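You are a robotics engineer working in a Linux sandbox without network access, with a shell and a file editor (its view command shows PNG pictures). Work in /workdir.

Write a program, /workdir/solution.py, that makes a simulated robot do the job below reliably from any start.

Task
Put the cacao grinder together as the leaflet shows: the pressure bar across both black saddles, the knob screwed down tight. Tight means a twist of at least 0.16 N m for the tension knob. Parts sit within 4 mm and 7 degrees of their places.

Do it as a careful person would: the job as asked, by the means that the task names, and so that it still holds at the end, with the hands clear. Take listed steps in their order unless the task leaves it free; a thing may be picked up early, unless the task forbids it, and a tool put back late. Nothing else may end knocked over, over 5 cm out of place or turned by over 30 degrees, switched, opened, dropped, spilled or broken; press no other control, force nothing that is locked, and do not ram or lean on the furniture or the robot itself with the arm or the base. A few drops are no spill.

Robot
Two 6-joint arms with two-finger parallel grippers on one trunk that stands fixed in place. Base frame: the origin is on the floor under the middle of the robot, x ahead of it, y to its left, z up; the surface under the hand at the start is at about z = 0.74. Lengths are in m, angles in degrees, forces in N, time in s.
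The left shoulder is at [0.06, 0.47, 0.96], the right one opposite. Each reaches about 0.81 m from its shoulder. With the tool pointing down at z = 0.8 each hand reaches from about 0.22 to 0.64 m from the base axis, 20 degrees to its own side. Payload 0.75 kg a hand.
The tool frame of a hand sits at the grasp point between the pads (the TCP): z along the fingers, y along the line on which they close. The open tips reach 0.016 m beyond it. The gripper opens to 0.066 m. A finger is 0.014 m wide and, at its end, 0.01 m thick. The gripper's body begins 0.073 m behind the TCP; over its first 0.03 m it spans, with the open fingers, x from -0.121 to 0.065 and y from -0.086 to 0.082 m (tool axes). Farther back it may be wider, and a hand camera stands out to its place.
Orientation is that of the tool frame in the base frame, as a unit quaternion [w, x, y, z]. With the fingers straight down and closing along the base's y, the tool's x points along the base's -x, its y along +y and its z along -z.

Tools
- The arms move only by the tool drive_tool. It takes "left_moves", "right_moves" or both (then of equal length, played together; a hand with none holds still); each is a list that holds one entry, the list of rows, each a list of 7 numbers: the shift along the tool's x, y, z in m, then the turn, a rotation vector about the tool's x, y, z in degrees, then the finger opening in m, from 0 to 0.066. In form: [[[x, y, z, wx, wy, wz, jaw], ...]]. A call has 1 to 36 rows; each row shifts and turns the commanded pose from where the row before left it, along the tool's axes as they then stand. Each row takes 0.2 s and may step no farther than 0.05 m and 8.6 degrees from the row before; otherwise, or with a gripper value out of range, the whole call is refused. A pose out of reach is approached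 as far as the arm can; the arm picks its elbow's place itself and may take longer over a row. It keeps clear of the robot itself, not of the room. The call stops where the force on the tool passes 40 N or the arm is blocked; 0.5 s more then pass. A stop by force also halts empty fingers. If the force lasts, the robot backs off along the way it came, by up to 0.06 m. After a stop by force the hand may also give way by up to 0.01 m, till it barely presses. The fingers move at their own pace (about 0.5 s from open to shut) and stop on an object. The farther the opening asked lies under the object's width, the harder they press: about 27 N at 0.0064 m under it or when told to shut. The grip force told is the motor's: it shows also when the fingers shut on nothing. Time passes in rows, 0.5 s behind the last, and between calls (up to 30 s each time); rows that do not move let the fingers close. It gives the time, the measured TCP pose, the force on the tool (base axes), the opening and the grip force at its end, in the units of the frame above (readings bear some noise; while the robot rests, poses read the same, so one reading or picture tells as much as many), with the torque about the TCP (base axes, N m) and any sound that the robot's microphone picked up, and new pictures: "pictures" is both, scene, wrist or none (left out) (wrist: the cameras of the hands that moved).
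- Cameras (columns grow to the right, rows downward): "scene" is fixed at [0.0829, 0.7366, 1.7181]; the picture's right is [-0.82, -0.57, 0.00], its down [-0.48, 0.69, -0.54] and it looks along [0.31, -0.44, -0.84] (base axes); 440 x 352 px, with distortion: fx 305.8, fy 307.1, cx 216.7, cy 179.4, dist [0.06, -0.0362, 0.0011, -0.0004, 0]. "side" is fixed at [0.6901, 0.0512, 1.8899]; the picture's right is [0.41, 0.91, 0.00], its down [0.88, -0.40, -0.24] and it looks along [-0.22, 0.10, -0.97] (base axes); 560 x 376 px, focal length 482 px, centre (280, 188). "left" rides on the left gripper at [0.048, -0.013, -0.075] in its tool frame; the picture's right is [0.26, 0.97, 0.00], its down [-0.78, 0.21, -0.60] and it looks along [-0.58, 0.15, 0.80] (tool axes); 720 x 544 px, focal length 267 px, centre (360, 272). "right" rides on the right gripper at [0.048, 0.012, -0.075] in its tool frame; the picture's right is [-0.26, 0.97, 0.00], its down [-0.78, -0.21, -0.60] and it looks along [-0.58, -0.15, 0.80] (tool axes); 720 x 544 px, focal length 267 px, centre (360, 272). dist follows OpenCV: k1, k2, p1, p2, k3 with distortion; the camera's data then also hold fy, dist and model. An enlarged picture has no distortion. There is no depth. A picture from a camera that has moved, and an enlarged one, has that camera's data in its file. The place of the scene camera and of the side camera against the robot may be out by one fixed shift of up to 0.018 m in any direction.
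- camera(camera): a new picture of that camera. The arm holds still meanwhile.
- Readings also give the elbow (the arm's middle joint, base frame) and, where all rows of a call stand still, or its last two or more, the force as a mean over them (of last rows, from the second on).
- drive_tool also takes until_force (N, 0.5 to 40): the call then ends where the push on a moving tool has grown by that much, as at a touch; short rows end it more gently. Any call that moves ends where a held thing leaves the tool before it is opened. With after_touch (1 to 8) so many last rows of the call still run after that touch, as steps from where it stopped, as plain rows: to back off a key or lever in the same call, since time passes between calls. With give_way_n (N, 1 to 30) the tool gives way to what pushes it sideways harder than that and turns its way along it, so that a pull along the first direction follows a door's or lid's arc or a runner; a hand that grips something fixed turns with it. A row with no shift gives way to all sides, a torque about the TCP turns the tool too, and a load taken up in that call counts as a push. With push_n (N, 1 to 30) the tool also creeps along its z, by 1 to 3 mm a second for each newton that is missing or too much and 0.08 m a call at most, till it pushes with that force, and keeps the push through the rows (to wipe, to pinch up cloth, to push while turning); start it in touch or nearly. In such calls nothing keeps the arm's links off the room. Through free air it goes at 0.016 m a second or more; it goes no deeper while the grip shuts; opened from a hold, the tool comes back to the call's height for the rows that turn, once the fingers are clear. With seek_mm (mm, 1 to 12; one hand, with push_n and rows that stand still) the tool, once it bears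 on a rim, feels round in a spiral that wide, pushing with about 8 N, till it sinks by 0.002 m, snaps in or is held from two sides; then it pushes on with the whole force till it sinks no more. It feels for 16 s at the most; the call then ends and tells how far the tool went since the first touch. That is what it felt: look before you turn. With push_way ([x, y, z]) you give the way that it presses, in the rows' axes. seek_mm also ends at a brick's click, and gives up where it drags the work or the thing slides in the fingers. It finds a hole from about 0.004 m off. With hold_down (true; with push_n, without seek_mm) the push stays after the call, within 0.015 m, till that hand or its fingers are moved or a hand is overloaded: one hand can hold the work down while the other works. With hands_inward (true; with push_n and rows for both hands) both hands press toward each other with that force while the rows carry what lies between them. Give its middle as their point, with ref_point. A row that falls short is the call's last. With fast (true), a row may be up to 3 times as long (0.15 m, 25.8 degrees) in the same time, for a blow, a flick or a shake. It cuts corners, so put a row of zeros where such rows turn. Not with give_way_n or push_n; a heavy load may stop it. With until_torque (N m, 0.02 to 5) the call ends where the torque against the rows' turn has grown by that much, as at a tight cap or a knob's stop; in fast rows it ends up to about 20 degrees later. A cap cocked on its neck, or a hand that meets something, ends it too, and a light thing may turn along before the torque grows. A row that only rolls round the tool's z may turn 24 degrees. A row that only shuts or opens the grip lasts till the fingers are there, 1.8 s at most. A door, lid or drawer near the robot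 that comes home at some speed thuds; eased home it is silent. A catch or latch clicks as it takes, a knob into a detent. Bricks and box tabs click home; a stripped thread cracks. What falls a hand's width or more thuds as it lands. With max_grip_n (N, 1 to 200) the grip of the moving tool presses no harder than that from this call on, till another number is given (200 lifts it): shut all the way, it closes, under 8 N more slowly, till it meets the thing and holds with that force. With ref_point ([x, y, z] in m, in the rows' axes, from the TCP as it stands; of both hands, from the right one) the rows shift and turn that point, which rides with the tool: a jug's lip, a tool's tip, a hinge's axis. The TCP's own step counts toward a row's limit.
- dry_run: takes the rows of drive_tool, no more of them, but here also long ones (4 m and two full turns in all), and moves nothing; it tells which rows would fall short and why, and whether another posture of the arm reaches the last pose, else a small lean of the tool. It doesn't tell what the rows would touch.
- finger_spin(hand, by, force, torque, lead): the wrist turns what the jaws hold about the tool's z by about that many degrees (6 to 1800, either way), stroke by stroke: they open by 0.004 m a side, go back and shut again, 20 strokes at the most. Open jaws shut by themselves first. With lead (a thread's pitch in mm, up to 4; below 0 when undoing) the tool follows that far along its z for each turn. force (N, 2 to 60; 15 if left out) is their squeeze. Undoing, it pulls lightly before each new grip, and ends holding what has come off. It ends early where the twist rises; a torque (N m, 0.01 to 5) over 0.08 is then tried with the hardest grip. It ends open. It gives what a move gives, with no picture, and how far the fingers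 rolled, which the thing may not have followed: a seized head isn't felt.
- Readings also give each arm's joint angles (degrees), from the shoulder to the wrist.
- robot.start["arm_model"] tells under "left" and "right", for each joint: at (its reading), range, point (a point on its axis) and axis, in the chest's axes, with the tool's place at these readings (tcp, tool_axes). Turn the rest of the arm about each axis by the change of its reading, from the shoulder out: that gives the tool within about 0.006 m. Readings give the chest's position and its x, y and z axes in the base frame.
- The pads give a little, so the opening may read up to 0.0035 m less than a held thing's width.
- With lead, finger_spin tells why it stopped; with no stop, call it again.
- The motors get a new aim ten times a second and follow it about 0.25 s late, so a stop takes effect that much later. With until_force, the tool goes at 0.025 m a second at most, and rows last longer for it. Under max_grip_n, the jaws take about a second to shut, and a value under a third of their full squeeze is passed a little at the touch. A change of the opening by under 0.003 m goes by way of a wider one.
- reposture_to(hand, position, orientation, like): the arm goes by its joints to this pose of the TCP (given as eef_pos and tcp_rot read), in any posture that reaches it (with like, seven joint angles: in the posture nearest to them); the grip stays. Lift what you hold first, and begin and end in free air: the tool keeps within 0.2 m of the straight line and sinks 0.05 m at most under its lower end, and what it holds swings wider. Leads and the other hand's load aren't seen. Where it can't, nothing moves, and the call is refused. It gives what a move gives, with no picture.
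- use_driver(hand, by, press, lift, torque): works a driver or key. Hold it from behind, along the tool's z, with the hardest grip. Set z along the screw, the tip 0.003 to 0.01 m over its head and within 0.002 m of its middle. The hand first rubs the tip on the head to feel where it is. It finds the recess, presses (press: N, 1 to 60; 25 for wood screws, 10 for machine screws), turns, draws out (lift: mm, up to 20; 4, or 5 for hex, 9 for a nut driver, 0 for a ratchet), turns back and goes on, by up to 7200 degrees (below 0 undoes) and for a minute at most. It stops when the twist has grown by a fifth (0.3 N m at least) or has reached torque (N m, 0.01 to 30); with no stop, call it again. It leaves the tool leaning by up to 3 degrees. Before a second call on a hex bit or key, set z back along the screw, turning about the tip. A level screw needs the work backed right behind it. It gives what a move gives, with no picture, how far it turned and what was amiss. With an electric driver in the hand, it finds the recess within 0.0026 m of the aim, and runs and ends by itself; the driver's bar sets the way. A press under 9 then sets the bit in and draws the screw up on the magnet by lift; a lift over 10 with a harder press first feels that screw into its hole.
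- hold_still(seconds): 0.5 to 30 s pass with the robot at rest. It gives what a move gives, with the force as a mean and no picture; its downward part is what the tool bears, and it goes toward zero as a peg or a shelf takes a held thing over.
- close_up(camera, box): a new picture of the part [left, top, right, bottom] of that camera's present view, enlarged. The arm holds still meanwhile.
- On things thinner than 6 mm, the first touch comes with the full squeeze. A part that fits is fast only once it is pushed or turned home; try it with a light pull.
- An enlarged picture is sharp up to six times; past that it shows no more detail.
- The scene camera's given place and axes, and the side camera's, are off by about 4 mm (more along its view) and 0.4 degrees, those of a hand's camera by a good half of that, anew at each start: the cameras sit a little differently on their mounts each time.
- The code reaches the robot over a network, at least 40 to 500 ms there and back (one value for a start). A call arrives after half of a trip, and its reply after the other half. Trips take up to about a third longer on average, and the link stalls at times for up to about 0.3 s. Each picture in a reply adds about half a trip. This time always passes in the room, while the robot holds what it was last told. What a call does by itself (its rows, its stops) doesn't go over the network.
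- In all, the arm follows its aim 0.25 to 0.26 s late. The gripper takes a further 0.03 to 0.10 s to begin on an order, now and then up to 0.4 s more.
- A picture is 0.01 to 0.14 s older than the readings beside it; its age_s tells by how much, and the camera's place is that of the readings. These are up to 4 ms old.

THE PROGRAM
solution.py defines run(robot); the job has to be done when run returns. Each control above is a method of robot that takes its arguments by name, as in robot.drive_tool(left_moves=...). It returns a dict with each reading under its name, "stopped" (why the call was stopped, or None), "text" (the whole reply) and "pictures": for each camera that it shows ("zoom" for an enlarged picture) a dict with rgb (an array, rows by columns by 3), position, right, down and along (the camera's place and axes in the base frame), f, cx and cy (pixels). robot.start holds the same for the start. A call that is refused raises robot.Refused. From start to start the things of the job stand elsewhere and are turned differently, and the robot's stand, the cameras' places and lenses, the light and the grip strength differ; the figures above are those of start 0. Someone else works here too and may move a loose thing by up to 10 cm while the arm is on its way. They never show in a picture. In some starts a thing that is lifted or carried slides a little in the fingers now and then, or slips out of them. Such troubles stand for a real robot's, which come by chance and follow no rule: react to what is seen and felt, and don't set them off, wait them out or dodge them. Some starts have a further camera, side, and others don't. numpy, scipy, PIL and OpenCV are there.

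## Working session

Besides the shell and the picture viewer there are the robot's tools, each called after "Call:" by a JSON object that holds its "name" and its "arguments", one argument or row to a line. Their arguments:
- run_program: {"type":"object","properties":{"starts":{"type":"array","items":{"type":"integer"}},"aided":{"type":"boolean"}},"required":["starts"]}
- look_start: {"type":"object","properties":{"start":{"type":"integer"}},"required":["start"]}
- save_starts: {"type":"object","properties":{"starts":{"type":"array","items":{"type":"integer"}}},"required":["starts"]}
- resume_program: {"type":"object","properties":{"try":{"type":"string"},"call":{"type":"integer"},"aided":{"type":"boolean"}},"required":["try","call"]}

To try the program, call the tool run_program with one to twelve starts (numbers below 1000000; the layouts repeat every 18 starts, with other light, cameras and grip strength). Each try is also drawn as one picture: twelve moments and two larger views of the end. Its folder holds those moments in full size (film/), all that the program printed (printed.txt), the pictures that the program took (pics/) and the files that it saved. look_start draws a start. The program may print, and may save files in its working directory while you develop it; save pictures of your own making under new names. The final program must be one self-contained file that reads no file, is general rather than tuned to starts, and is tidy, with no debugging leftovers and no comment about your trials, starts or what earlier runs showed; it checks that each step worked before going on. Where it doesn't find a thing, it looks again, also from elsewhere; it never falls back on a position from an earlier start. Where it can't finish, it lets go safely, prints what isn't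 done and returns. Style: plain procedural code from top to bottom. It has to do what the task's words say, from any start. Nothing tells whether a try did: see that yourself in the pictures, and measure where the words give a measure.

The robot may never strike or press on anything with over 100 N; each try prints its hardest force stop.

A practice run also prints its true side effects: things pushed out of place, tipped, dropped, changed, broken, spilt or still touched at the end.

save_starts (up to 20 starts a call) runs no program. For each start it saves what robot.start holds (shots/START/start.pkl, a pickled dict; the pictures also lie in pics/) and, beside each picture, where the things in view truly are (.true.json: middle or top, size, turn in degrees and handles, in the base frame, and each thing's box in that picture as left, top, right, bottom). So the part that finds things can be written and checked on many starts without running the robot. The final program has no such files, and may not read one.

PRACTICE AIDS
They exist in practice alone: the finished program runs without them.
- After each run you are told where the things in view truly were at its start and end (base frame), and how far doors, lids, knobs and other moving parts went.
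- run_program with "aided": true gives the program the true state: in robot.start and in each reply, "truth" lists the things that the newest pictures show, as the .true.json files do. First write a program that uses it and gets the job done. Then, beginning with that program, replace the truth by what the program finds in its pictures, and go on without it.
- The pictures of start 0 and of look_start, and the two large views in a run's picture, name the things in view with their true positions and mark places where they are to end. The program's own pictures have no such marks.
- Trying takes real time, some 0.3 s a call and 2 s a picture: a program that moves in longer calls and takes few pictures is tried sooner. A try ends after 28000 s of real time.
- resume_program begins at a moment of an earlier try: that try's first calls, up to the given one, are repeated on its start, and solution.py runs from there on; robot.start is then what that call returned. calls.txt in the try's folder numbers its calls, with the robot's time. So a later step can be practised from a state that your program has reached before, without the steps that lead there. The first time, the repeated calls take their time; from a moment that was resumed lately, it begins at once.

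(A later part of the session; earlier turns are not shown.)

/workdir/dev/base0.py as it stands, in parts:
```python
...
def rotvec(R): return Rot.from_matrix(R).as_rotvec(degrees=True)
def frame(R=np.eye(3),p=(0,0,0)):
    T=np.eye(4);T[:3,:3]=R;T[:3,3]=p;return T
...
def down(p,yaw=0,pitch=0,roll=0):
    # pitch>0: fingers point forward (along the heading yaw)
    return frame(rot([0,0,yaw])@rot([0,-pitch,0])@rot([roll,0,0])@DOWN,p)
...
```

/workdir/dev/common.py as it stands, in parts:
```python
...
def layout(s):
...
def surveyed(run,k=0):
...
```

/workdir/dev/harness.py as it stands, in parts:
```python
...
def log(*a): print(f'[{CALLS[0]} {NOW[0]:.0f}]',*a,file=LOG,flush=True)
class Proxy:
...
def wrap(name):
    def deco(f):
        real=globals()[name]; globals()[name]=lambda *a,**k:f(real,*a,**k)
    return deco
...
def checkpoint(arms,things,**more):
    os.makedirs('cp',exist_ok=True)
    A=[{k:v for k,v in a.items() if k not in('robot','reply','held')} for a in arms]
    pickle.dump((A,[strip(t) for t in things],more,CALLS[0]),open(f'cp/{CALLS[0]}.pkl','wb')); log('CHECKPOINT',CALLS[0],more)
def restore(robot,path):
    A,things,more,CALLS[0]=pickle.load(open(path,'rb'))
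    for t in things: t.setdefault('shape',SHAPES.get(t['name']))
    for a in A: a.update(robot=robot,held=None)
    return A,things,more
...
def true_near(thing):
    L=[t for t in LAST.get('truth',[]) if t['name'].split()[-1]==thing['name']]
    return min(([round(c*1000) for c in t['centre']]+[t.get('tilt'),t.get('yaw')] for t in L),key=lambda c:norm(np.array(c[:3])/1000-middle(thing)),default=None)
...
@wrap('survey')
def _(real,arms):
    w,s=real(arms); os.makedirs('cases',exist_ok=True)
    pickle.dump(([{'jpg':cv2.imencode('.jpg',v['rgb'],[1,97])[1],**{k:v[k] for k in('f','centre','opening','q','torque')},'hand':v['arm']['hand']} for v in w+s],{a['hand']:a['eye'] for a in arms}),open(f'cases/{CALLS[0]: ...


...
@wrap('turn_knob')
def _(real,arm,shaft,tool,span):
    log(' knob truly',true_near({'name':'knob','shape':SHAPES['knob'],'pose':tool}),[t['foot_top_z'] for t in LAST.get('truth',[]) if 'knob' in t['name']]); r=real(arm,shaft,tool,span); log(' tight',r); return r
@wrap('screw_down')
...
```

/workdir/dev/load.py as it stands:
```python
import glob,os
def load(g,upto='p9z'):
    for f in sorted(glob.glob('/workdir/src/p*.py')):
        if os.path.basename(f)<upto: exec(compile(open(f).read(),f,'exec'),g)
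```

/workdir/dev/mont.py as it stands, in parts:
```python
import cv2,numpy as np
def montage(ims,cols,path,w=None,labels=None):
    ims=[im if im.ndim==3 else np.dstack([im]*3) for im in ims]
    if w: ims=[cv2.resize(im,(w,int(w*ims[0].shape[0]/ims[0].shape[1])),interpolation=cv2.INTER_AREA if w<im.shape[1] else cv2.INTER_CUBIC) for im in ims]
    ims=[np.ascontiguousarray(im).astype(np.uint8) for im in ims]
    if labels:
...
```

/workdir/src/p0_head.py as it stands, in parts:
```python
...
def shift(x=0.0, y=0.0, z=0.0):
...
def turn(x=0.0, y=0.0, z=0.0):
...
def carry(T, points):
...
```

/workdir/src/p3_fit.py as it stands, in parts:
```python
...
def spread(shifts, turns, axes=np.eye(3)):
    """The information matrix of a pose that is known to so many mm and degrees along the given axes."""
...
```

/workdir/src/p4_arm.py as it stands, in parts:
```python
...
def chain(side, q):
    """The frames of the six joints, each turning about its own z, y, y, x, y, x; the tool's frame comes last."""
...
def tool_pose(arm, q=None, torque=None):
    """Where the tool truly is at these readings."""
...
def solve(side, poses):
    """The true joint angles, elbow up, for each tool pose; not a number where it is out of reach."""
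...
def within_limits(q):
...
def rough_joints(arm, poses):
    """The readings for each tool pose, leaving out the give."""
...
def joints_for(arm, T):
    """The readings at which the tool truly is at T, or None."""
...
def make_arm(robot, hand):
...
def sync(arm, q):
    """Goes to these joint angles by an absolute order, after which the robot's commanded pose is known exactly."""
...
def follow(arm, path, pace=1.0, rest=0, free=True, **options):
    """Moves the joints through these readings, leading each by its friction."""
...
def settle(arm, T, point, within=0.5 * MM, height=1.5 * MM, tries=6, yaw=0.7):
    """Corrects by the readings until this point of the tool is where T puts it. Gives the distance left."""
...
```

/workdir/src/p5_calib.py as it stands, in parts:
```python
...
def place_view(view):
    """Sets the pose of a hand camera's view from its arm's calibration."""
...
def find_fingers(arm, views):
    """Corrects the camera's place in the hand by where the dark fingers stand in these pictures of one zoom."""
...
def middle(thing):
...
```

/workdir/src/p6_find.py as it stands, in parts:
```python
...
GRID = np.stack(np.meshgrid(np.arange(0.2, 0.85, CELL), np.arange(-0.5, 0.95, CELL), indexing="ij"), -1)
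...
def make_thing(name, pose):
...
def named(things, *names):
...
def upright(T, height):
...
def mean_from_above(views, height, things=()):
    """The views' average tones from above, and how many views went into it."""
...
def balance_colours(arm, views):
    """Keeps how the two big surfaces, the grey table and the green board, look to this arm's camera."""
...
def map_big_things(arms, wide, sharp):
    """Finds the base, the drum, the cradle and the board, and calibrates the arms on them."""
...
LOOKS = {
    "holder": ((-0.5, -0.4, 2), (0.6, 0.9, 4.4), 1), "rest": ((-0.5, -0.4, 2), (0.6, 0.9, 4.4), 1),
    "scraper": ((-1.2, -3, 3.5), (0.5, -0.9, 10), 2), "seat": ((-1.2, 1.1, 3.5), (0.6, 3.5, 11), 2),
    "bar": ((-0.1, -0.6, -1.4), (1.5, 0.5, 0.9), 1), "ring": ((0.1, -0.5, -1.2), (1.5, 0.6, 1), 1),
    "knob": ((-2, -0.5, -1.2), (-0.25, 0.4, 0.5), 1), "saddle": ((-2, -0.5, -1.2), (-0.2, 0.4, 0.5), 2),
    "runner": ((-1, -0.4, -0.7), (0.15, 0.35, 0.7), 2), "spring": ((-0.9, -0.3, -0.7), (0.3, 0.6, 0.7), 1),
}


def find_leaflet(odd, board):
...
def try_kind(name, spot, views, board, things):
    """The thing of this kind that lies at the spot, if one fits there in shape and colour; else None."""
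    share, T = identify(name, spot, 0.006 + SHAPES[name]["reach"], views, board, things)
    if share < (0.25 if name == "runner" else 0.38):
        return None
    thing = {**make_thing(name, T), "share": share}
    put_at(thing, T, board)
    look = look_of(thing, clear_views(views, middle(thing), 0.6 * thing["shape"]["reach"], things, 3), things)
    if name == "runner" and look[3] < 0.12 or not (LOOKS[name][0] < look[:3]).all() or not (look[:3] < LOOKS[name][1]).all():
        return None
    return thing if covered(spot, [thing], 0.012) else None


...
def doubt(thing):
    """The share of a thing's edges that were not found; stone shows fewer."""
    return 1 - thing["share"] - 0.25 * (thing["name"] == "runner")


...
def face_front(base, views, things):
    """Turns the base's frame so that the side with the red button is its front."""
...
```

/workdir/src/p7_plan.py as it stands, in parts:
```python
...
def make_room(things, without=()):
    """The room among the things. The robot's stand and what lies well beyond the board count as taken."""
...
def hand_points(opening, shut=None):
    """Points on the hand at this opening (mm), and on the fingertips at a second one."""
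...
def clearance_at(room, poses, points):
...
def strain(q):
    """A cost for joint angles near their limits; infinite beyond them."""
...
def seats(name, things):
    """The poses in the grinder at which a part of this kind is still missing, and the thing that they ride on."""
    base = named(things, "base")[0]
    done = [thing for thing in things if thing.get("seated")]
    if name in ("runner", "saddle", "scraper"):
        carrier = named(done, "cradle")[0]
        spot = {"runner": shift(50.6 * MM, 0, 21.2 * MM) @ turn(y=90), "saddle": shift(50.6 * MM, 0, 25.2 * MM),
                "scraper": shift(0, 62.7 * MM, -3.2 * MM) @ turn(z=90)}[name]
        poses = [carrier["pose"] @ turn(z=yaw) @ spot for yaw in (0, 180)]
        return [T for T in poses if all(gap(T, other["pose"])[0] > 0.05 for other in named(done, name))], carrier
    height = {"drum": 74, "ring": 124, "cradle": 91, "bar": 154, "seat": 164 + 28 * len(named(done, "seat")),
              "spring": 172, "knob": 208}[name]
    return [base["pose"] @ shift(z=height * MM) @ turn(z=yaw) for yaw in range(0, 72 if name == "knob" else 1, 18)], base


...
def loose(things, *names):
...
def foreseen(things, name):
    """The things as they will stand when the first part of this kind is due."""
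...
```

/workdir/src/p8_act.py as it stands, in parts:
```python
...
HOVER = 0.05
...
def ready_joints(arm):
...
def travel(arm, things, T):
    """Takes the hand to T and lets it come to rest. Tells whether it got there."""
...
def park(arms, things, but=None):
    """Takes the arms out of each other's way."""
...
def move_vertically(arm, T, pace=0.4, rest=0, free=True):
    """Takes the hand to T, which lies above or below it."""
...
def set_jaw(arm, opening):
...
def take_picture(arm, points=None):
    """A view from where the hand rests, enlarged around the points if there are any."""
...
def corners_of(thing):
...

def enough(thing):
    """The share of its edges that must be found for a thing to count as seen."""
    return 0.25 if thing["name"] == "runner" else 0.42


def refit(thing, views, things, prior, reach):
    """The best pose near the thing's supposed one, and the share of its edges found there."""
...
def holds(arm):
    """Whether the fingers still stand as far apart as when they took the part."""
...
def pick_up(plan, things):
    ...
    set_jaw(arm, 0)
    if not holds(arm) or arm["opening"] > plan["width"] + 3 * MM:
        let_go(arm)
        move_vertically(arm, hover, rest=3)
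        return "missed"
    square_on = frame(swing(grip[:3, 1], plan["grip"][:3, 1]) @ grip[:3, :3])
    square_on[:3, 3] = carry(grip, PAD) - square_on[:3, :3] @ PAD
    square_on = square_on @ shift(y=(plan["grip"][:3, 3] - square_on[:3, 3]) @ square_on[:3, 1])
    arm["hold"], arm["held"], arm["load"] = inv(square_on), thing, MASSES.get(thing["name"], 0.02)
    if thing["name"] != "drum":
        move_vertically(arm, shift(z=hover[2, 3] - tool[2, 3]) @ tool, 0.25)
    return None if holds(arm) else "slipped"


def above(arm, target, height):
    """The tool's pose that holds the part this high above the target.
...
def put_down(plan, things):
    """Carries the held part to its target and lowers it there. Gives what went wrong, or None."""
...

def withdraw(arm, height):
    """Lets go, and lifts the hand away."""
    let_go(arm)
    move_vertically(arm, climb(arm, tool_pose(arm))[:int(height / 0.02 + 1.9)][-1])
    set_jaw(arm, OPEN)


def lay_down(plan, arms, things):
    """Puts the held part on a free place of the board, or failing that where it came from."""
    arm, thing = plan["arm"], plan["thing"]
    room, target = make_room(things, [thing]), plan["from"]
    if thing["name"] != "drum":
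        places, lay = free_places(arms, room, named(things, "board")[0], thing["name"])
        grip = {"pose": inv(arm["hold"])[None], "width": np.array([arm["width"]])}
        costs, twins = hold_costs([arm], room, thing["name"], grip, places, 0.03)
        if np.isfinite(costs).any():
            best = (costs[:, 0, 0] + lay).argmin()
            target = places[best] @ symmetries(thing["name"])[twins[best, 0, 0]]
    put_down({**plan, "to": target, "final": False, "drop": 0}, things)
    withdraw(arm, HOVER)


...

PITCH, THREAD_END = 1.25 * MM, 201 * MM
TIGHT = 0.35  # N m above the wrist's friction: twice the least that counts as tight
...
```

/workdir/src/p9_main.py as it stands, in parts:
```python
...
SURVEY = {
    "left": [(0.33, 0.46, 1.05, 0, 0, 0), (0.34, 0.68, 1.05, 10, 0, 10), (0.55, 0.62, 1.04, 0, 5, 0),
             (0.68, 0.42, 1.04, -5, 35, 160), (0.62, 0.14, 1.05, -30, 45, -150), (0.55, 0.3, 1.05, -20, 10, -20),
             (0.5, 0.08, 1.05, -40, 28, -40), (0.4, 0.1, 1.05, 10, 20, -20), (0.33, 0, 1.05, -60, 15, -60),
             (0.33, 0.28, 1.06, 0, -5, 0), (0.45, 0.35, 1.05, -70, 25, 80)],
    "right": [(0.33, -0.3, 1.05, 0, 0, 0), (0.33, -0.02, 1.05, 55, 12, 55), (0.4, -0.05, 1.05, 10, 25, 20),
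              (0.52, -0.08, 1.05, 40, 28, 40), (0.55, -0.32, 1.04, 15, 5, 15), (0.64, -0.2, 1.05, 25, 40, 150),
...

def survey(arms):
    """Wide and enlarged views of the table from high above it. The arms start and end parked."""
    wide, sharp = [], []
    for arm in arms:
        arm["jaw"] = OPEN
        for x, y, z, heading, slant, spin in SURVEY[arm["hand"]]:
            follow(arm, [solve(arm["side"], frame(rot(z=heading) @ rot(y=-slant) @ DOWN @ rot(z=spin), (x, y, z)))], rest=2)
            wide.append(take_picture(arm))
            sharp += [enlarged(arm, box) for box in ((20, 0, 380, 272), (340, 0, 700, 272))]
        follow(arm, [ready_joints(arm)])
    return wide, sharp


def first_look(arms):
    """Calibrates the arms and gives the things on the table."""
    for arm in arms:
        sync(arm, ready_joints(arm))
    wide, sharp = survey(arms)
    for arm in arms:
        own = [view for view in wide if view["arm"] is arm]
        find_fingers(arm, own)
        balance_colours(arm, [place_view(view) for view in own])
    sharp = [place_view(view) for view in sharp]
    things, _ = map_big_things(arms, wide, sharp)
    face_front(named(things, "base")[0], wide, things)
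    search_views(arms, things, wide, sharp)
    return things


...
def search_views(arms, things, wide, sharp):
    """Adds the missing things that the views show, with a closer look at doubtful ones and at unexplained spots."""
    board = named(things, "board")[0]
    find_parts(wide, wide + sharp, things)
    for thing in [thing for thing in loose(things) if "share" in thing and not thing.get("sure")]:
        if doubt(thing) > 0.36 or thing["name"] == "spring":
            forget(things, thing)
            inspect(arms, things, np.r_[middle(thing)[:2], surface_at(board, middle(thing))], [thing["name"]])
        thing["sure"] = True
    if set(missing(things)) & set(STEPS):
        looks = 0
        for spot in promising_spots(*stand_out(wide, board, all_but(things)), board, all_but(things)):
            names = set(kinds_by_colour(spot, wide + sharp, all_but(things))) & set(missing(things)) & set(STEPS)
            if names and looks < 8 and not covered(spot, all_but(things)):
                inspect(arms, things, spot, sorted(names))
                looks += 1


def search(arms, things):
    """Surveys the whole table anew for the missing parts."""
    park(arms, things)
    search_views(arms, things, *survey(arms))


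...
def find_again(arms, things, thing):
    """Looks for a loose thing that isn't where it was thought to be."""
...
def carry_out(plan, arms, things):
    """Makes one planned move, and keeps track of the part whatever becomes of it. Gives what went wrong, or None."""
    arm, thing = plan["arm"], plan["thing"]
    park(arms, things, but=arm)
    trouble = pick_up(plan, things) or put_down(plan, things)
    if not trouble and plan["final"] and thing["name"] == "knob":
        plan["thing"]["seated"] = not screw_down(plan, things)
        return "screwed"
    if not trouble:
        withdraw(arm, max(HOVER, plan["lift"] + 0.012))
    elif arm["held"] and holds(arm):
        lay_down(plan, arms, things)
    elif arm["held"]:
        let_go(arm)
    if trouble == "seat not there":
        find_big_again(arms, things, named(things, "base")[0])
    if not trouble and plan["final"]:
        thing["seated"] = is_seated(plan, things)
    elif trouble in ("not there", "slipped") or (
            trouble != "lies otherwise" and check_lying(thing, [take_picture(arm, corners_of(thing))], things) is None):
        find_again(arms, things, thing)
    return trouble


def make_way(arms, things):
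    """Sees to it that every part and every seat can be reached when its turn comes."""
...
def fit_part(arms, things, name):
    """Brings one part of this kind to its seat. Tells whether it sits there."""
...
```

View /tmp/scenes.png

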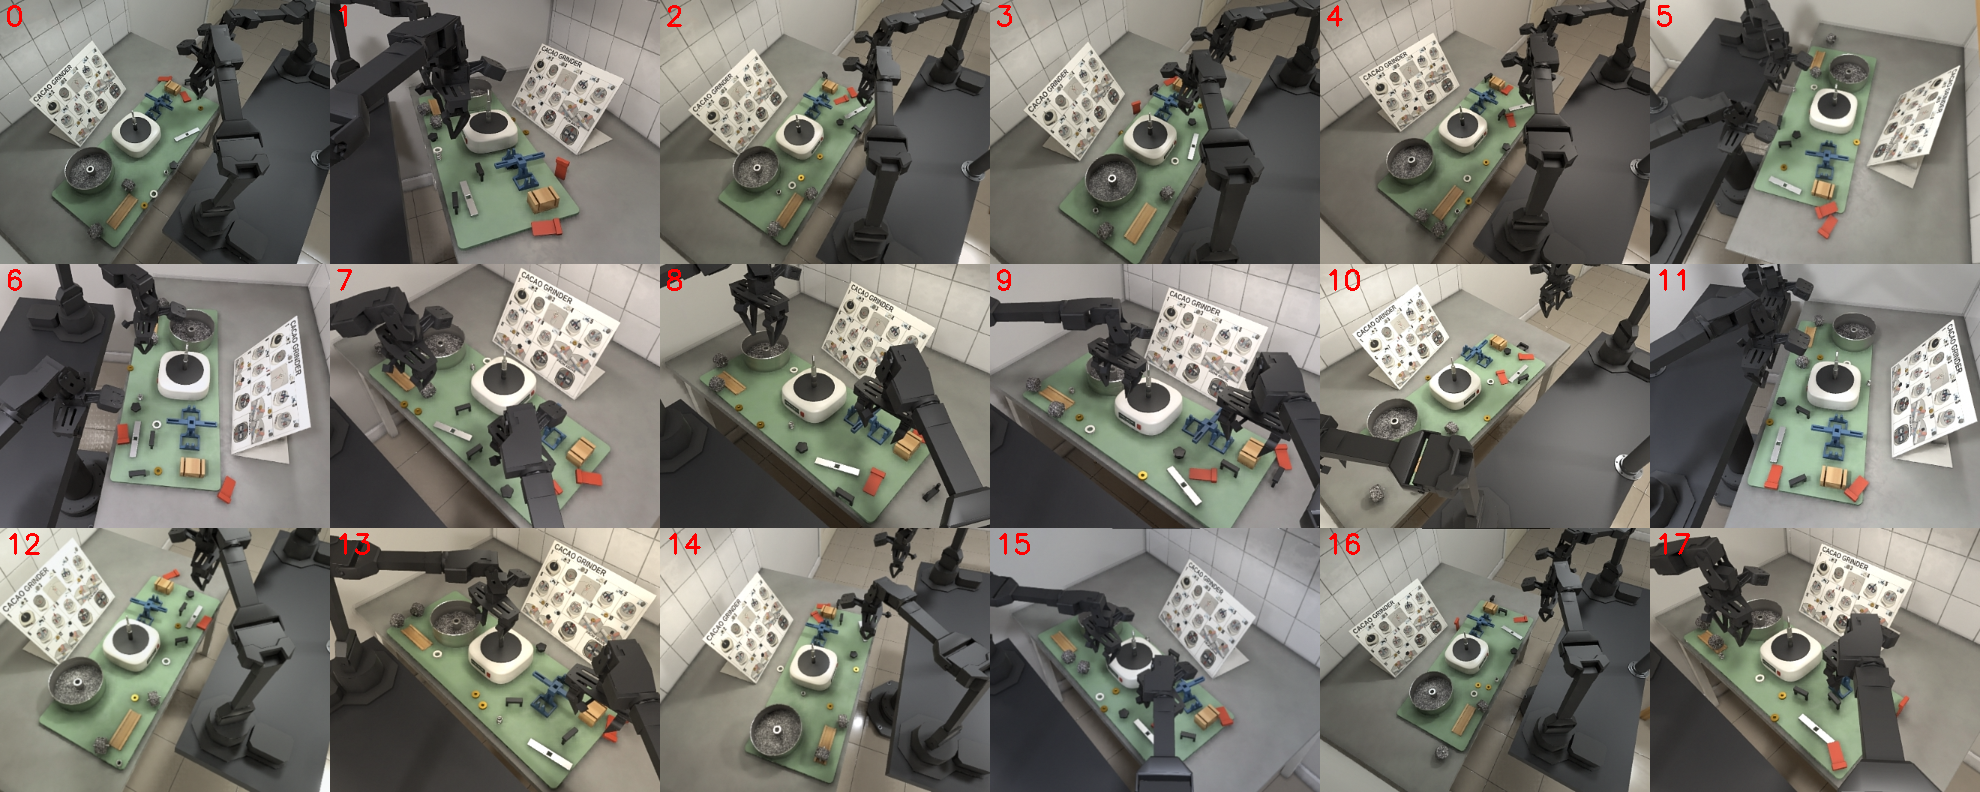

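```bash
cd /workdir; python3 - <<'E'
import sys; sys.path.insert(0,'dev')
from common import *
for s in range(18):
    arms,things=layout(s); b=named(things,'board')[0]; ys=[middle(t)[1] for t in loose(things)]
    S=pickle.load(open(f'shots/{s}/start.pkl','rb'))
    print(s,(b['pose'][:2,3]*1000).round(),round(rotvec(b['pose'])[2]),'parts y',round(min(ys)*1000),round(max(ys)*1000),'base',(named(things,'base')[0]['pose'][:2,3]*1000).round(),'drum',(named(things,'drum')[0]['pose'][:2,3]*1000).round(),S['left_eef_pos'],S['right_eef_pos'])
E
```

```text
0 [477. 323.] 90 parts y -145 739 base [532. 317.] drum [577. 575.] [0.2819, 0.2153, 1.146] [0.3484, -0.0622, 1.0337]
1 [484. 165.] 88 parts y -273 466 base [524. 163.] drum [551. 466.] [0.3259, 0.1385, 1.0341] [0.3193, -0.1537, 1.0683]
2 [482. 214.] 90 parts y -211 607 base [523. 214.] drum [585. 450.] [0.278, 0.0837, 1.0755] [0.3293, -0.1297, 1.0339]
3 [429. 153.] 89 parts y -232 545 base [470. 152.] drum [493. 387.] [0.3358, 0.1122, 1.0335] [0.3363, -0.1097, 1.0337]
4 [472. 229.] 90 parts y -143 630 base [512. 230.] drum [591. 488.] [0.2611, 0.1257, 1.0862] [0.3386, -0.1033, 1.0337]
5 [485. 213.] 90 parts y -262 699 base [525. 213.] drum [544. 449.] [0.3372, 0.1088, 1.0335] [0.3158, -0.1609, 1.0345]
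6 [476. 293.] 91 parts y -115 697 base [516. 294.] drum [532. 530.] [0.3853, 0.2199, 1.034] [0.2773, -0.0852, 1.0691]
7 [525. 249.] 91 parts y -174 723 base [632. 237.] drum [599. 544.] [0.2939, 0.1985, 1.142] [0.3436, -0.0839, 1.0339]
8 [478. 324.] 88 parts y -167 739 base [518. 323.] drum [571. 640.] [0.3098, 0.2815, 1.1613] [0.3527, -0.0346, 1.0317]
9 [477. 179.] 90 parts y -273 577 base [517. 179.] drum [567. 393.] [0.3326, 0.1216, 1.034] [0.3658, -0.2023, 1.0346]
10 [477. 113.] 90 parts y -334 618 base [518. 113.] drum [560. 410.] [0.3748, 0.6531, 1.0599] [0.2915, -0.2012, 1.1231]
11 [435.  89.] 91 parts y -303 485 base [476.  90.] drum [518. 418.] [0.282, 0.0691, 1.0689] [0.3135, -0.1649, 1.0803]
12 [479. 306.] 89 parts y -164 715 base [519. 305.] drum [606. 547.] [0.2809, 0.2162, 1.1516] [0.2881, -0.0374, 1.0641]
13 [428. 263.] 90 parts y -181 671 base [469. 264.] drum [455. 488.] [0.3647, 0.2054, 1.0338] [0.3271, -0.1354, 1.0337]
14 [526. 258.] 89 parts y -188 606 base [567. 259.] drum [611. 577.] [0.3704, 0.1951, 1.0337] [0.3225, -0.1446, 1.0657]
15 [470. 210.] 90 parts y -180 489 base [510. 211.] drum [538. 489.] [0.3326, 0.1214, 1.0336] [0.325, -0.1404, 1.0344]
16 [528. 259.] 90 parts y -180 723 base [568. 260.] drum [600. 527.] [0.2656, 0.1162, 1.0878] [0.2806, -0.0742, 1.0816]
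17 [475. 161.] 90 parts y -263 561 base [515. 161.] drum [561. 395.] [0.276, 0.0908, 1.0909] [0.3627, -0.2085, 1.0347]
```

```bash
cd /workdir; grep -v "refit\|jaw\|vert" runs/034_start11/log.txt | sed -n '/over None/,$p' | cut -c1-190 | tail -62; cat dev/probe_knob.py | head -30
```

```text
[203 373]   stroke -6 -156 True T [0.0, -0.38, 0.18] F [-18.3, 9.6, -3.6] q6 -82 at [  0.2  -0.5 226.9] tilt -20
[203 373]  tight False
[207 385]   travel left True [-2.1  3.  23.7] [-1.4 -1.4 -0. ] q [ 49.  46.  26. -18. 105.  80.]
[209 388]   settle [ 0.1 -0.4 -0.2] -> [ 0.1 -0.4 -0.2] [ 0.3  0.3 -0.2] 0
[209 388]  knob truly [469, 88, 972, 0, -174.0] [[0.96, 0.985]]
[210 389]   stroke 0 -6 True T [0.26, 0.17, 0.12] F [17.9, -19.9, 4.7] q6 78 at [  0.7   0.  224.2] tilt -20
[212 397]   stroke -6 -156 True T [-0.36, -0.43, 0.16] F [-21.2, 14.3, -6.2] q6 -82 at [  0.7  -0.4 223.8] tilt -20
[212 397]  tight False
[216 409]   travel left True [-1.2 -0.1  3.9] [-0.4 -0.3  0. ] q [ 49.  47.  29. -18. 103.  80.]
[220 414]   settle [ 0.4 -2.5 -3.4] -> [-0.3  0.4  1.2] [-0.3  0.1  0.3] 2
[220 414]  knob truly [469, 88, 971, 0, 33.0] [[0.959, 0.984]]
[221 415]   stroke 0 -6 True T [0.18, 0.2, 0.13] F [16.6, -18.7, 4.8] q6 78 at [  1.3   1.5 220.9] tilt -20
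[223 421]   stroke -6 -156 True T [0.08, -0.37, 0.11] F [-21.5, 12.3, -5.2] q6 -83 at [  1.8  -1.1 220.1] tilt -20
[223 421]  tight False
[227 434]   travel left True [-0.8 -1.6 -4.3] [0.1 0.  0.5] q [ 49.  46.  31. -18. 101.  79.]
[231 438]   settle [ 0.1 -1.1 -1.2] -> [-0.6  0.1  0.1] [-0.1 -0.1  0.4] 2
[231 438]  knob truly [469, 88, 971, 0, -121.0] [[0.958, 0.983]]
[232 439]   stroke 0 -6 True T [0.1, 0.24, 0.07] F [14.9, -18.6, 3.8] q6 76 at [  1.9   0.8 222.2] tilt -20
[234 445]   stroke -6 -150 True T [0.0, -0.49, 0.13] F [-24.5, 16.1, -2.7] q6 -80 at [  1.2  -0.2 221.8] tilt -20
[234 445]  tight False
[238 457]   travel left True [-1.1  0.2 11.8] [-0.9 -0.7  0.1] q [ 49.  46.  28. -18. 103.  80.]
[241 461]   settle [ 0.9 -1.6 -5.8] -> [ 0.1 -0.6 -1.7] [0.2 0.1 0.2] 1
[241 461]  knob truly [469, 88, 970, 0, 96.0] [[0.958, 0.983]]
[242 462]   stroke 0 -6 True T [0.22, 0.15, 0.09] F [16.8, -20.5, 4.5] q6 78 at [  1.8   1.5 216.1] tilt -20
[244 470]   stroke -6 -156 True T [-0.01, -0.49, 0.15] F [-23.1, 13.3, -6.2] q6 -83 at [  1.2  -0.4 215.7] tilt -20
[244 470]  tight False
[248 482]   travel left True [-1.2 -0.6 16.2] [-1.6 -1.1  0.3] q [ 49.  47.  27. -18. 104.  81.]
[253 488]   settle [  1.   -1.9 -11.3] -> [ 0.9 -2.   3.5] [-0.5 -0.5  0.3] 3
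[253 488]  knob truly [470, 87, 970, 0, -53.0] [[0.957, 0.982]]
[254 489]   stroke 0 -6 True T [0.18, 0.16, 0.1] F [16.5, -20.0, 4.2] q6 78 at [  2.1   1.4 210.5] tilt -20
[256 498]   stroke -6 -156 True T [-0.23, -0.66, 0.18] F [-25.7, 16.3, -8.3] q6 -83 at [  0.9  -0.  210.7] tilt -20
[256 498]  tight False
[260 509]   travel left True [-0.1 -2.   0.5] [-0.4 -0.2 -0.1] q [ 49.  49.  26. -18. 104.  82.]
[263 513]   settle [  1.   -1.7 -12.6] -> [-0.2 -0.1 -1.6] [0.2 0.1 0.4] 1
[263 513]  knob truly [470, 87, 969, 0, 157.0] [[0.957, 0.982]]
[264 514]   stroke 0 -6 True T [0.27, 0.17, 0.16] F [16.6, -20.4, 4.6] q6 80 at [  1.2   0.9 210.2] tilt -20
[266 523]   stroke -6 -156 True T [-0.01, -0.53, 0.14] F [-24.2, 13.9, -8.7] q6 -82 at [  1.2  -0.3 210.6] tilt -20
[266 523]  tight False
[270 535]   travel left True [-1.2 -1.4 -0.7] [-0.3 -0.5  0.2] q [ 49.  48.  28. -18. 103.  83.]
[275 541]   settle [-0.4 -1.7 -7.1] -> [ 0.7 -0.1  0.1] [-0.2 -0.1  0.4] 3
[275 541]  knob truly [470, 87, 969, 0, 5.0] [[0.956, 0.981]]
[276 542]   stroke 0 -6 True T [0.16, 0.2, 0.1] F [17.2, -20.5, 4.7] q6 80 at [  0.3   0.5 208.6] tilt -20
[278 551]   stroke -6 -156 True T [-0.12, -0.48, 0.14] F [-23.4, 14.1, -8.8] q6 -82 at [  1.1  -0.2 209. ] tilt -20
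[278 551]  tight False
[282 563]   travel left True [-3.7  0.   8.6] [-0.4 -0.5 -0.1] q [ 49.  45.  31. -18. 102.  80.]
[286 568]   settle [-0.5 -2.6  3.5] -> [-0.6 -0.2 -0.1] [0.2 0.  0.2] 2
[286 568]  knob truly [470, 87, 968, 0, -148.0] [[0.956, 0.981]]
[287 569]   stroke 0 -6 True T [0.29, 0.11, 0.1] F [16.5, -20.1, 4.5] q6 78 at [  2.4  -0.  206.6] tilt -20
[289 578]   stroke -6 -156 True T [0.01, -0.42, 0.19] F [-20.7, 12.5, -9.7] q6 -84 at [  0.2   0.2 206.9] tilt -20
[289 578]  tight False
[293 590]   travel left True [-1.6 -0.1  9.6] [-0.7 -0.4 -0.4] q [ 49.  48.  25. -18. 106.  82.]
[298 595]   settle [  0.5  -0.8 -12.7] -> [-1.  -0.   0.1] [ 0.1 -0.1  0.4] 3
[298 595]  knob truly [470, 87, 968, 0, 58.0] [[0.955, 0.98]]
[299 596]   stroke 0 -6 True T [0.21, 0.09, 0.09] F [16.4, -20.6, 3.9] q6 81 at [  1.3  -1.4 200.9] tilt -20
[301 603] STOPPED drive_tool stopped in row 19 (left hand): the torque grew by the amount asked; the commanded pose is now the measured one
[302 604]   stroke -6 -156 False T [-0.27, -0.12, 0.06] F [-19.0, 15.3, 0.4] q6 -65 at [ -1.5   0.3 201.9] tilt -20
[303 604]   stroke -138 -140 True T [0.05, -0.23, 0.4] F [-20.4, 12.7, -12.5] q6 -66 at [ -1.5   0.2 202. ] tilt -20
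[304 606]   stroke -140 -143 True T [0.01, -0.43, 0.57] F [-25.1, 14.9, -15.5] q6 -68 at [ -1.3   0.1 202.5] tilt -20
[304 606]  tight True
[308 617]   travel left True [-0.4 -0.8  3.1] [-0.2 -0.6  0.4] q [ 49.  48.  26. -18. 104.  82.]
[309 617] SCREW None [  0.7   0.4 201.1] [  0.2   0.2 147.6]
[309 617] TROUBLE knob screwed seated [470, 87, 967, 0, -68.0]
import sys; sys.path.insert(0,'/workdir/dev')
from load import load; load(globals()); exec(open('/workdir/dev/harness.py').read())
def run(robot):
    robot=Proxy(robot); arms=[make_arm(robot,h) for h in('left','right')]; things=first_look(arms)
    checkpoint(arms,things,step=13)
    for k in range(4):
        if carry_out(plan_move(arms,things,named(things,'knob')[0]),arms,things)=='screwed': break
```

```bash
cd /workdir; mkdir -p bak; cp -r src bak/src_ctx7; python3 - <<'E'
import re
def sub(path, old, new, count=1):
    s=open(path).read(); assert s.count(old)>=1,(path,old); open(path,'w').write(s.replace(old,new,count))
# --- detection thresholds
sub('src/p6_find.py','''    if share < (0.25 if name == "runner" else 0.38):
        return None
    thing = {**make_thing(name, T), "share": share}
''','''    thing = {**make_thing(name, T), "share": share}
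    if share < min(enough(thing), 0.38):
        return None
''')
sub('src/p6_find.py','''    if name == "runner" and look[3] < 0.12 or not (LOOKS[name][0] < look[:3]).all() or not (look[:3] < LOOKS[name][1]).all():
        return None
''','''    if name in GRAINY and look[3] < 0.06 or not (LOOKS[name][0] < look[:3]).all() or not (look[:3] < LOOKS[name][1]).all():
        return None
''')
sub('src/p6_find.py','''    """The share of a thing's edges that were not found; stone shows fewer."""
    return 1 - thing["share"] - 0.25 * (thing["name"] == "runner")
''','''    """The share of a thing's edges that were not found, allowing for the kinds that show fewer."""
    return 1 - thing["share"] - GRAINY.get(thing["name"], 0)


def enough(thing):
    """The share of its edges that must be found for a thing to count as seen."""
    return {"runner": 0.25, "spring": 0.3, "bar": 0.34}.get(thing["name"], 0.42)
''')
sub('src/p6_find.py','''"spring": ((-0.9, -0.3, -0.7), (0.3, 0.6, 0.7), 1),
}
''','''"spring": ((-0.9, -0.3, -0.7), (0.3, 0.6, 0.7), 1),
}
GRAINY = {"runner": 0.25, "spring": 0.15}  # stone and coils look grainy, and show fewer of their edges by this share
''')
sub('src/p8_act.py','''def enough(thing):
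    """The share of its edges that must be found for a thing to count as seen."""
    return 0.25 if thing["name"] == "runner" else 0.42


''','')
sub('src/p9_main.py','''        if doubt(thing) > 0.36 or thing["name"] == "spring":''','''        if doubt(thing) > 0.36:''')
# --- survey
sub('src/p9_main.py','''    "left": [(0.33, 0.46, 1.05, 0, 0, 0), (0.34, 0.68, 1.05, 10, 0, 10), (0.55, 0.62, 1.04, 0, 5, 0),
             (0.68, 0.42, 1.04, -5, 35, 160), (0.62, 0.14, 1.05, -30, 45, -150), (0.55, 0.3, 1.05, -20, 10, -20),
             (0.5, 0.08, 1.05, -40, 28, -40), (0.4, 0.1, 1.05, 10, 20, -20), (0.33, 0, 1.05, -60, 15, -60),
             (0.33, 0.28, 1.06, 0, -5, 0), (0.45, 0.35, 1.05, -70, 25, 80)],
''','''    "left": [(0.33, 0.46, 1.05, 0, 0, 0), (0.45, 0.35, 1.05, -70, 25, 80), (0.33, 0.28, 1.06, 0, -5, 0),
             (0.33, 0, 1.05, -60, 15, -60), (0.4, 0.1, 1.05, 10, 20, -20), (0.5, 0.08, 1.05, -40, 28, -40),
             (0.55, 0.3, 1.05, -20, 10, -20), (0.62, 0.14, 1.05, -30, 45, -150), (0.68, 0.42, 1.04, -5, 35, 160),
             (0.55, 0.62, 1.04, 0, 5, 0), (0.34, 0.68, 1.05, 10, 0, 10)],
''')
sub('src/p9_main.py','''def survey(arms):
    """Wide and enlarged views of the table from high above it. The arms start and end parked."""
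    wide, sharp = [], []
    for arm in arms:
        arm["jaw"] = OPEN
        for x, y, z, heading, slant, spin in SURVEY[arm["hand"]]:
            follow(arm, [solve(arm["side"], frame(rot(z=heading) @ rot(y=-slant) @ DOWN @ rot(z=spin), (x, y, z)))], rest=2)
''','''def board_end(arm, views):
    """How far to the left the board goes; a wall may stand close beyond it."""
    balance_colours(arm, views)
    green = np.uint8(mean_from_above(views, BOARD_TOP)[0][..., 1] > 0.5)
    return np.percentile(GRID[cv2.morphologyEx(green, cv2.MORPH_OPEN, np.ones((8, 8))) > 0][:, 1], 99)


def survey(arms, drawn_back=0.0):
    """Wide and enlarged views of the table from high above it. The arms start and end parked."""
    wide, sharp = [], []
    for arm in arms:
        arm["jaw"] = OPEN
        for x, y, z, heading, slant, spin in SURVEY[arm["hand"]]:
            place = x - drawn_back, y if y < 0.5 else min(y, board_end(arm, wide) - 0.02), z
            follow(arm, [solve(arm["side"], frame(rot(z=heading) @ rot(y=-slant) @ DOWN @ rot(z=spin), place))], rest=2)
''')
sub('src/p9_main.py','''    """Calibrates the arms and gives the things on the table."""
    for arm in arms:
        sync(arm, ready_joints(arm))
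    wide, sharp = survey(arms)
    for arm in arms:
        own = [view for view in wide if view["arm"] is arm]
        find_fingers(arm, own)
        balance_colours(arm, [place_view(view) for view in own])
    sharp = [place_view(view) for view in sharp]
    things, _ = map_big_things(arms, wide, sharp)
    face_front(named(things, "base")[0], wide, things)
    search_views(arms, things, wide, sharp)
    return things
''','''    """Calibrates the arms and gives the things on the table; none if the big ones are not found."""
    for drawn_back in (0, 0.03, 0.015):
        for arm in arms:
            arm["errors"] = USUAL_ERRORS
            sync(arm, ready_joints(arm))
        wide, sharp = survey(arms, drawn_back)
        for arm in arms:
            own = [view for view in wide if view["arm"] is arm]
            find_fingers(arm, own)
            balance_colours(arm, [place_view(view) for view in own])
        sharp = [place_view(view) for view in sharp]
        things, sightings = map_big_things(arms, wide, sharp)
        if all(sum(seen["thing"] is thing and seen["miss"] < 8 for seen in sightings) >= 3 for thing in things):
            face_front(named(things, "base")[0], wide, things)
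            search_views(arms, things, wide, sharp)
            return things
    return []
''')
sub('src/p9_main.py','''    search_views(arms, things, *survey(arms))''','''    search_views(arms, things, *survey(arms, 0.02))''')
sub('src/p9_main.py','''    if not trouble and plan["final"] and thing["name"] == "knob":
        plan["thing"]["seated"] = not screw_down(plan, things)
        return "screwed"
    if not trouble:
''','''    if not trouble and plan["final"] and thing["name"] == "knob":
        trouble = screw_down(plan, things)
        thing["seated"], thing["tight"] = trouble != "not there", not trouble
        if not thing["seated"]:
            find_again(arms, things, thing)
        return trouble
    if not trouble:
''')
open('src/p9_main.py','a').write('''

def assemble(arms, things):
    """Does the steps that are still open, in their order, till one fails."""
    for name in open_steps(things):
        if not fit_part(arms, things, name):
            return


def open_steps(things):
    return STEPS[sum(bool(thing.get("seated")) for thing in things):]


def run(robot):
    arms, things = [make_arm(robot, hand) for hand in ("left", "right")], []
    for _ in range(3):
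        try:
            things = things or first_look(arms)
            if things:
                if open_steps(things) == STEPS:
                    make_way(arms, things)
                assemble(arms, things)
            break
        except (robot.Refused, ValueError, IndexError) as error:
            print("Interrupted:", error)
            for arm in arms:
                sync(arm, arm["q"])
                if arm["held"]:
                    lay_down(arm, arms, things)
    if things:
        park(arms, things)
    if open_steps(things):
        print("Not done: these parts are not fitted:", ", ".join(open_steps(things)))
    elif not named(things, "knob")[0]["tight"]:
        print("Not done: the knob is not tight.")
    else:
        print("The grinder is put together and its knob is tight.")
''')
sub('src/p9_main.py','lay_down(plan, arms, things)','lay_down(arm, arms, things)')
sub('src/p8_act.py','''def lay_down(plan, arms, things):
    """Puts the held part on a free place of the board, or failing that where it came from."""
    arm, thing = plan["arm"], plan["thing"]
    room, target = make_room(things, [thing]), plan["from"]
''','''def lay_down(arm, arms, things):
    """Puts the held part on a free place of the board, or failing that where it came from."""
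    thing = arm["held"]
    room, target = make_room(things, [thing]), arm["taken from"]
''')
sub('src/p8_act.py','''    put_down({**plan, "to": target, "final": False, "drop": 0}, things)''','''    put_down({"arm": arm, "thing": thing, "to": target, "final": False, "drop": 0}, things)''')
sub('src/p8_act.py','''    arm["hold"], arm["held"], arm["load"] = inv(square_on), thing, MASSES.get(thing["name"], 0.02)
''','''    arm["hold"], arm["held"], arm["load"] = inv(square_on), thing, MASSES.get(thing["name"], 0.02)
    arm["taken from"] = thing["pose"]
''')
# --- knob
s=open('src/p8_act.py').read(); i=s.index('PITCH, THREAD_END')
s=s[:i]+'''PITCH, THREAD_START, THREAD_END = 1.25 * MM, 208 * MM, 201 * MM
TIGHT = 0.3  # N m above the wrist's friction: about twice the least that counts as tight


def screwed(shaft, angle):
    """The motion that follows the shaft's thread by this angle; below 0 it screws down."""
    return shaft @ shift(z=PITCH * angle / 360) @ turn(z=angle) @ inv(shaft)


def sweep(arm, room, shaft, tool):
    """The first and the last angle of the longest stroke that the hand can make round the shaft from this pose.

    A slanting hand is swung round by the whole arm, which keeps to its path only with a well bent elbow."""
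    angles = np.arange(360, -361, -6)
    poses = np.array([shaft @ turn(z=angle) @ inv(shaft) @ tool for angle in angles])
    q = rough_joints(arm, poses)
    good = np.maximum(strain(q), strain(rough_joints(arm, shift(z=0.022) @ poses))) < 2
    good &= (q[:, 2] > 38) | (tool[2, 2] < -0.995)
    good[good] = good.any() and clearance_at(room, poses[good], hand_points(66)) >= 3
    joined = good[:-1] & good[1:] & (np.abs(np.diff(q, axis=0)).max(1) < 15)
    ends = np.flatnonzero(np.diff(np.r_[0, joined, 0])).reshape(-1, 2)
    return angles[ends[np.diff(ends).argmax()]] if len(ends) else (0, 0)


def stroke(arm, shaft, tool, start, end, **options):
    """Takes the hand along the thread from one angle to another. Tells whether it got through."""
    angles = np.linspace(start, end, int((start - end) / 7.5) + 2)[1:]
    path = [joints_for(arm, screwed(shaft, angle) @ tool) for angle in angles]
    return follow(arm, [q for q in path if q is not None], free=False, **options)


def twist(arm):
    return arm["reply"][arm["hand"] + "_torque"][2]


def turn_knob(arm, shaft, tool, span, idle_twists):
    """Grips the knob and turns it by up to span degrees, in short steps once it resists. Tells whether it is tight."""
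    set_jaw(arm, 0)
    if not holds(arm) or stroke(arm, shaft, tool, 0, -span, until_torque=0.12):
        idle_twists.append(twist(arm))
        return False
    reached, twists = (rotvec(tool_pose(arm) @ inv(tool))[2] - 10) % 360 - 350, [0.0]
    for angle in np.arange(reached, max(reached - 60, -span), -2):
        stroke(arm, shaft, tool, angle, angle - 2)
        twists.append(twist(arm))
        if min(twists[-2:]) > np.clip(np.median(idle_twists), 0.05, 0.3) + TIGHT:
            return True
    return False


def screw_down(plan, things):
    """Starts the held knob on its thread and screws it down stroke by stroke. Gives what went wrong, or None."""
    arm, knob, base = plan["arm"], plan["thing"], named(things, "base")[0]
    room, tool = make_room(things, [knob]), above(arm, plan["to"], -7 * MM)
    move_vertically(arm, tool, 0.1, free=False)
    first, last = sweep(arm, room, base["pose"], tool)
    stroke(arm, base["pose"], tool, 0, np.clip(last - first + 12, -300, -12), until_torque=0.3)
    grips = [shift(z=0.019) @ turn(y=tilt) @ frame(DOWN) @ shift(z=-0.008) for tilt in (0, 10, -10, 20, -20, 30, -30, 40, -40)]
    tight, height, idle_twists = False, THREAD_START, [twist(arm)]
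    for _ in range(40):
        yaw = rotvec(upright(inv(base["pose"]) @ tool_pose(arm) @ arm["hold"], 0))[2]
        knob["pose"] = base["pose"] @ shift(z=max(height - 0.5 * MM, THREAD_END)) @ turn(z=yaw)
        sweeps = [sweep(arm, room, base["pose"], knob["pose"] @ grip) for grip in grips]
        best = np.argmax([min(first - last, 130) for first, last in sweeps])
        tool = knob["pose"] @ turn(z=sweeps[best][0]) @ grips[best]
        withdraw(arm, 0.02)
        if not travel(arm, things, shift(z=0.022) @ tool):
            return "no way"
        pose, share = refit(knob, [take_picture(arm, corners_of(knob))], things, spread(2, (3, 3, 20)), 3 * MM)
        if share < enough(knob):
            return "not there"
        tool = shift(z=(pose - knob["pose"])[2, 3]) @ tool
        knob["pose"], height, arm["hold"] = pose, (inv(base["pose"]) @ pose)[2, 3], inv(tool) @ pose
        if tight:
            return None if height < THREAD_END + 2.5 * MM else "jammed"
        move_vertically(arm, tool, 0.15, free=False)
        settle(arm, tool, np.array([0, 0, 0.008]), 1.0 * MM, 2 * MM, 3, 3)
        pressed = shift(z=-5 * MM * (height > THREAD_START - 0.7 * MM)) @ tool
        tight = turn_knob(arm, base["pose"], pressed, min(-np.diff(sweeps[best])[0], 330), idle_twists)
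    withdraw(arm, HOVER)
    return "not tight"
'''
open('src/p8_act.py','w').write(s)
sub('src/p8_act.py','"knob": 208' if False else 'def withdraw','def withdraw')
# harness / driver
sub('dev/harness.py','''def _(real,arm,shaft,tool,span):
    log(' knob truly',true_near({'name':'knob','shape':SHAPES['knob'],'pose':tool}),[t['foot_top_z'] for t in LAST.get('truth',[]) if 'knob' in t['name']]); r=real(arm,shaft,tool,span); log(' tight',r); return r''','''def _(real,arm,shaft,tool,span,idle):
    log(' knob truly',true_near({'name':'knob','shape':SHAPES['knob'],'pose':tool})); r=real(arm,shaft,tool,span,idle); log(' tight',r,idle); return r''')
sub('dev/harness.py','''def _(real,arms):
    w,s=real(arms);''','''def _(real,arms,*a):
    w,s=real(arms,*a);''')
open('dev/harness.py','a').write('''
@wrap('board_end')
def _(real,*a):
    r=real(*a); log('board end',round(r*1000)); return r
@wrap('map_big_things')
def _(real,arms,*a):
    things,S=real(arms,*a); log('BIG',[(t['name'],(t['pose'][:2,3]*1000).round(),sum(s['thing'] is t and s['miss']<8 for s in S),sum(s['thing'] is t for s in S)) for t in things]); return things,S
def traced(name):
    @wrap(name)
    def _(real,*a):
        try: return real(*a)
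        except Exception:
            import traceback; log('EXCEPTION',traceback.format_exc()); raise
for _n in('first_look','make_way','assemble'): traced(_n)
@wrap('fit_part')
def _(real,arms,things,name):
    checkpoint(arms,things,step=len(STEPS)-len(open_steps(things))); r=real(arms,things,name)
    if not r: log('GAVE UP',name)
    return r
@wrap('make_way')
def _(real,arms,things):
    checkpoint(arms,things,step=-1); return real(arms,things)
''')
open('dev/driver.py','w').write('''import sys; sys.path.insert(0,'/workdir/dev')
from load import load; load(globals()); exec(open('/workdir/dev/harness.py').read())
FROM=None
real_run=run
def run(robot):
    robot=Proxy(robot)
    if FROM:
        arms,things,more=restore(robot,FROM)
        if more['step']<0: make_way(arms,things)
        assemble(arms,things); park(arms,things)
    else: real_run(robot)
    import resource; log('END cpu',round(time.process_time()),'rss',resource.getrusage(0).ru_maxrss//1024)
''')
E
cp dev/driver.py solution.py; cat dev/load.py; python3 - <<'E'
import sys; sys.path.insert(0,'/workdir/dev')
from common import *
for run in ('029_start12','029_start2','031_start0','031_start6','034_start11','034_start8'):
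    arms,wide,sharp,things=surveyed(run); own=[v for i,v in enumerate(wide[:11]) if i not in(1,2)]
    arms[0]['errors']=USUAL_ERRORS; [place_view(v) for v in own]; t=time.time()
    print(run,round(board_end(arms[0],own),3),round(named(things,'board')[0]['pose'][1,3]+0.42,3),round(time.time()-t,2))
# survey path heights
for back in (0,0.03):
  for side,h in((1,'left'),(-1,'right')):
    Q=[ready_joints({'side':side})]+[solve(side,frame(rot(z=hd)@rot(y=-sl)@DOWN@rot(z=sp),(x-back,min(y,0.49),z))) for x,y,z,hd,sl,sp in SURVEY[h]]; Q.append(Q[0])
    print([bool(within_limits(q)) for q in Q])
    for a,b in zip(Q,Q[1:]):
        P=np.vstack([carry(chain(side,q)[-1],hand_points(66)) for q in np.linspace(a,b,20)]); print('  ',P[:,2].min().round(3),P[:,0].max().round(3),np.abs(P[:,1]).max().round(3),end='|')
    print()
for s in (1,3,7,10,11,15,17):
    arms,things=layout(s); later=foreseen(things,'knob'); base=named(later,'base')[0]; knob=named(later,'knob')[0]; room=make_room(later,[knob])
    grips = [shift(z=0.019) @ turn(y=tilt) @ frame(DOWN) @ shift(z=-0.008) for tilt in (0, 10, -10, 20, -20, 30, -30, 40, -40)]
    print(s,[[int(-np.diff(sweep(a,room,base['pose'],base['pose']@shift(z=0.205)@g))[0]) for g in grips] for a in arms])
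E
```

```text
import glob,os
def load(g,upto='p9z'):
    for f in sorted(glob.glob('/workdir/src/p*.py')):
        if os.path.basename(f)<upto: exec(compile(open(f).read(),f,'exec'),g)
029_start12 0.715 0.725 2.61
029_start2 0.61 0.634 1.82
031_start0 0.739 0.743 1.89
031_start6 0.712 0.714 1.87
034_start11 0.49 0.51 1.78
034_start8 0.76 0.744 1.75
[True, True, True, True, True, True, True, True, True, True, True, True, True]
   1.034 0.453 0.556|   1.02 0.513 0.546|   1.02 0.513 0.485|   1.025 0.478 0.366|   1.025 0.482 0.187|   1.02 0.583 0.196|   1.022 0.657 0.392|   1.011 0.665 0.392|   1.007 0.717 0.516|   1.006 0.703 0.576|   1.023 0.665 0.578|   1.034 0.463 0.576|
[True, True, True, True, True, True, True, True, True]
   1.034 0.457 0.558|   1.027 0.475 0.388|   1.025 0.476 0.15|   1.021 0.603 0.198|   1.019 0.665 0.41|   1.008 0.678 0.41|   1.014 0.678 0.348|   1.021 0.512 0.558|
[True, True, True, True, True, True, True, True, True, True, True, True, True]
   1.034 0.424 0.556|   1.02 0.483 0.546|   1.02 0.483 0.485|   1.025 0.448 0.366|   1.025 0.452 0.187|   1.02 0.553 0.196|   1.022 0.627 0.392|   1.011 0.635 0.392|   1.007 0.688 0.516|   1.006 0.673 0.576|   1.023 0.635 0.578|   1.034 0.433 0.576|
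[True, True, True, True, True, True, True, True, True]
   1.034 0.439 0.558|   1.027 0.445 0.388|   1.025 0.446 0.15|   1.021 0.573 0.198|   1.019 0.635 0.41|   1.008 0.648 0.41|   1.014 0.648 0.348|   1.021 0.49 0.558|
1 [[0, 54, 132, 66, 156, 78, 162, 78, 162], [0, 0, 0, 0, 0, 0, 0, 0, 0]]
3 [[336, 132, 228, 102, 228, 102, 210, 96, 96], [0, 0, 0, 0, 0, 0, 0, 0, 0]]
7 [[0, 0, 0, 6, 36, 36, 96, 54, 120], [0, 0, 0, 0, 0, 0, 0, 0, 0]]
10 [[0, 18, 54, 54, 126, 60, 138, 66, 150], [0, 0, 0, 0, 0, 0, 0, 0, 0]]
11 [[0, 48, 120, 66, 150, 72, 156, 78, 162], [0, 0, 0, 0, 0, 0, 0, 0, 12]]
15 [[336, 120, 228, 96, 216, 96, 204, 90, 90], [0, 0, 0, 0, 0, 0, 0, 0, 0]]
17 [[234, 72, 168, 78, 174, 78, 174, 84, 174], [0, 0, 0, 0, 0, 0, 0, 0, 0]]
```

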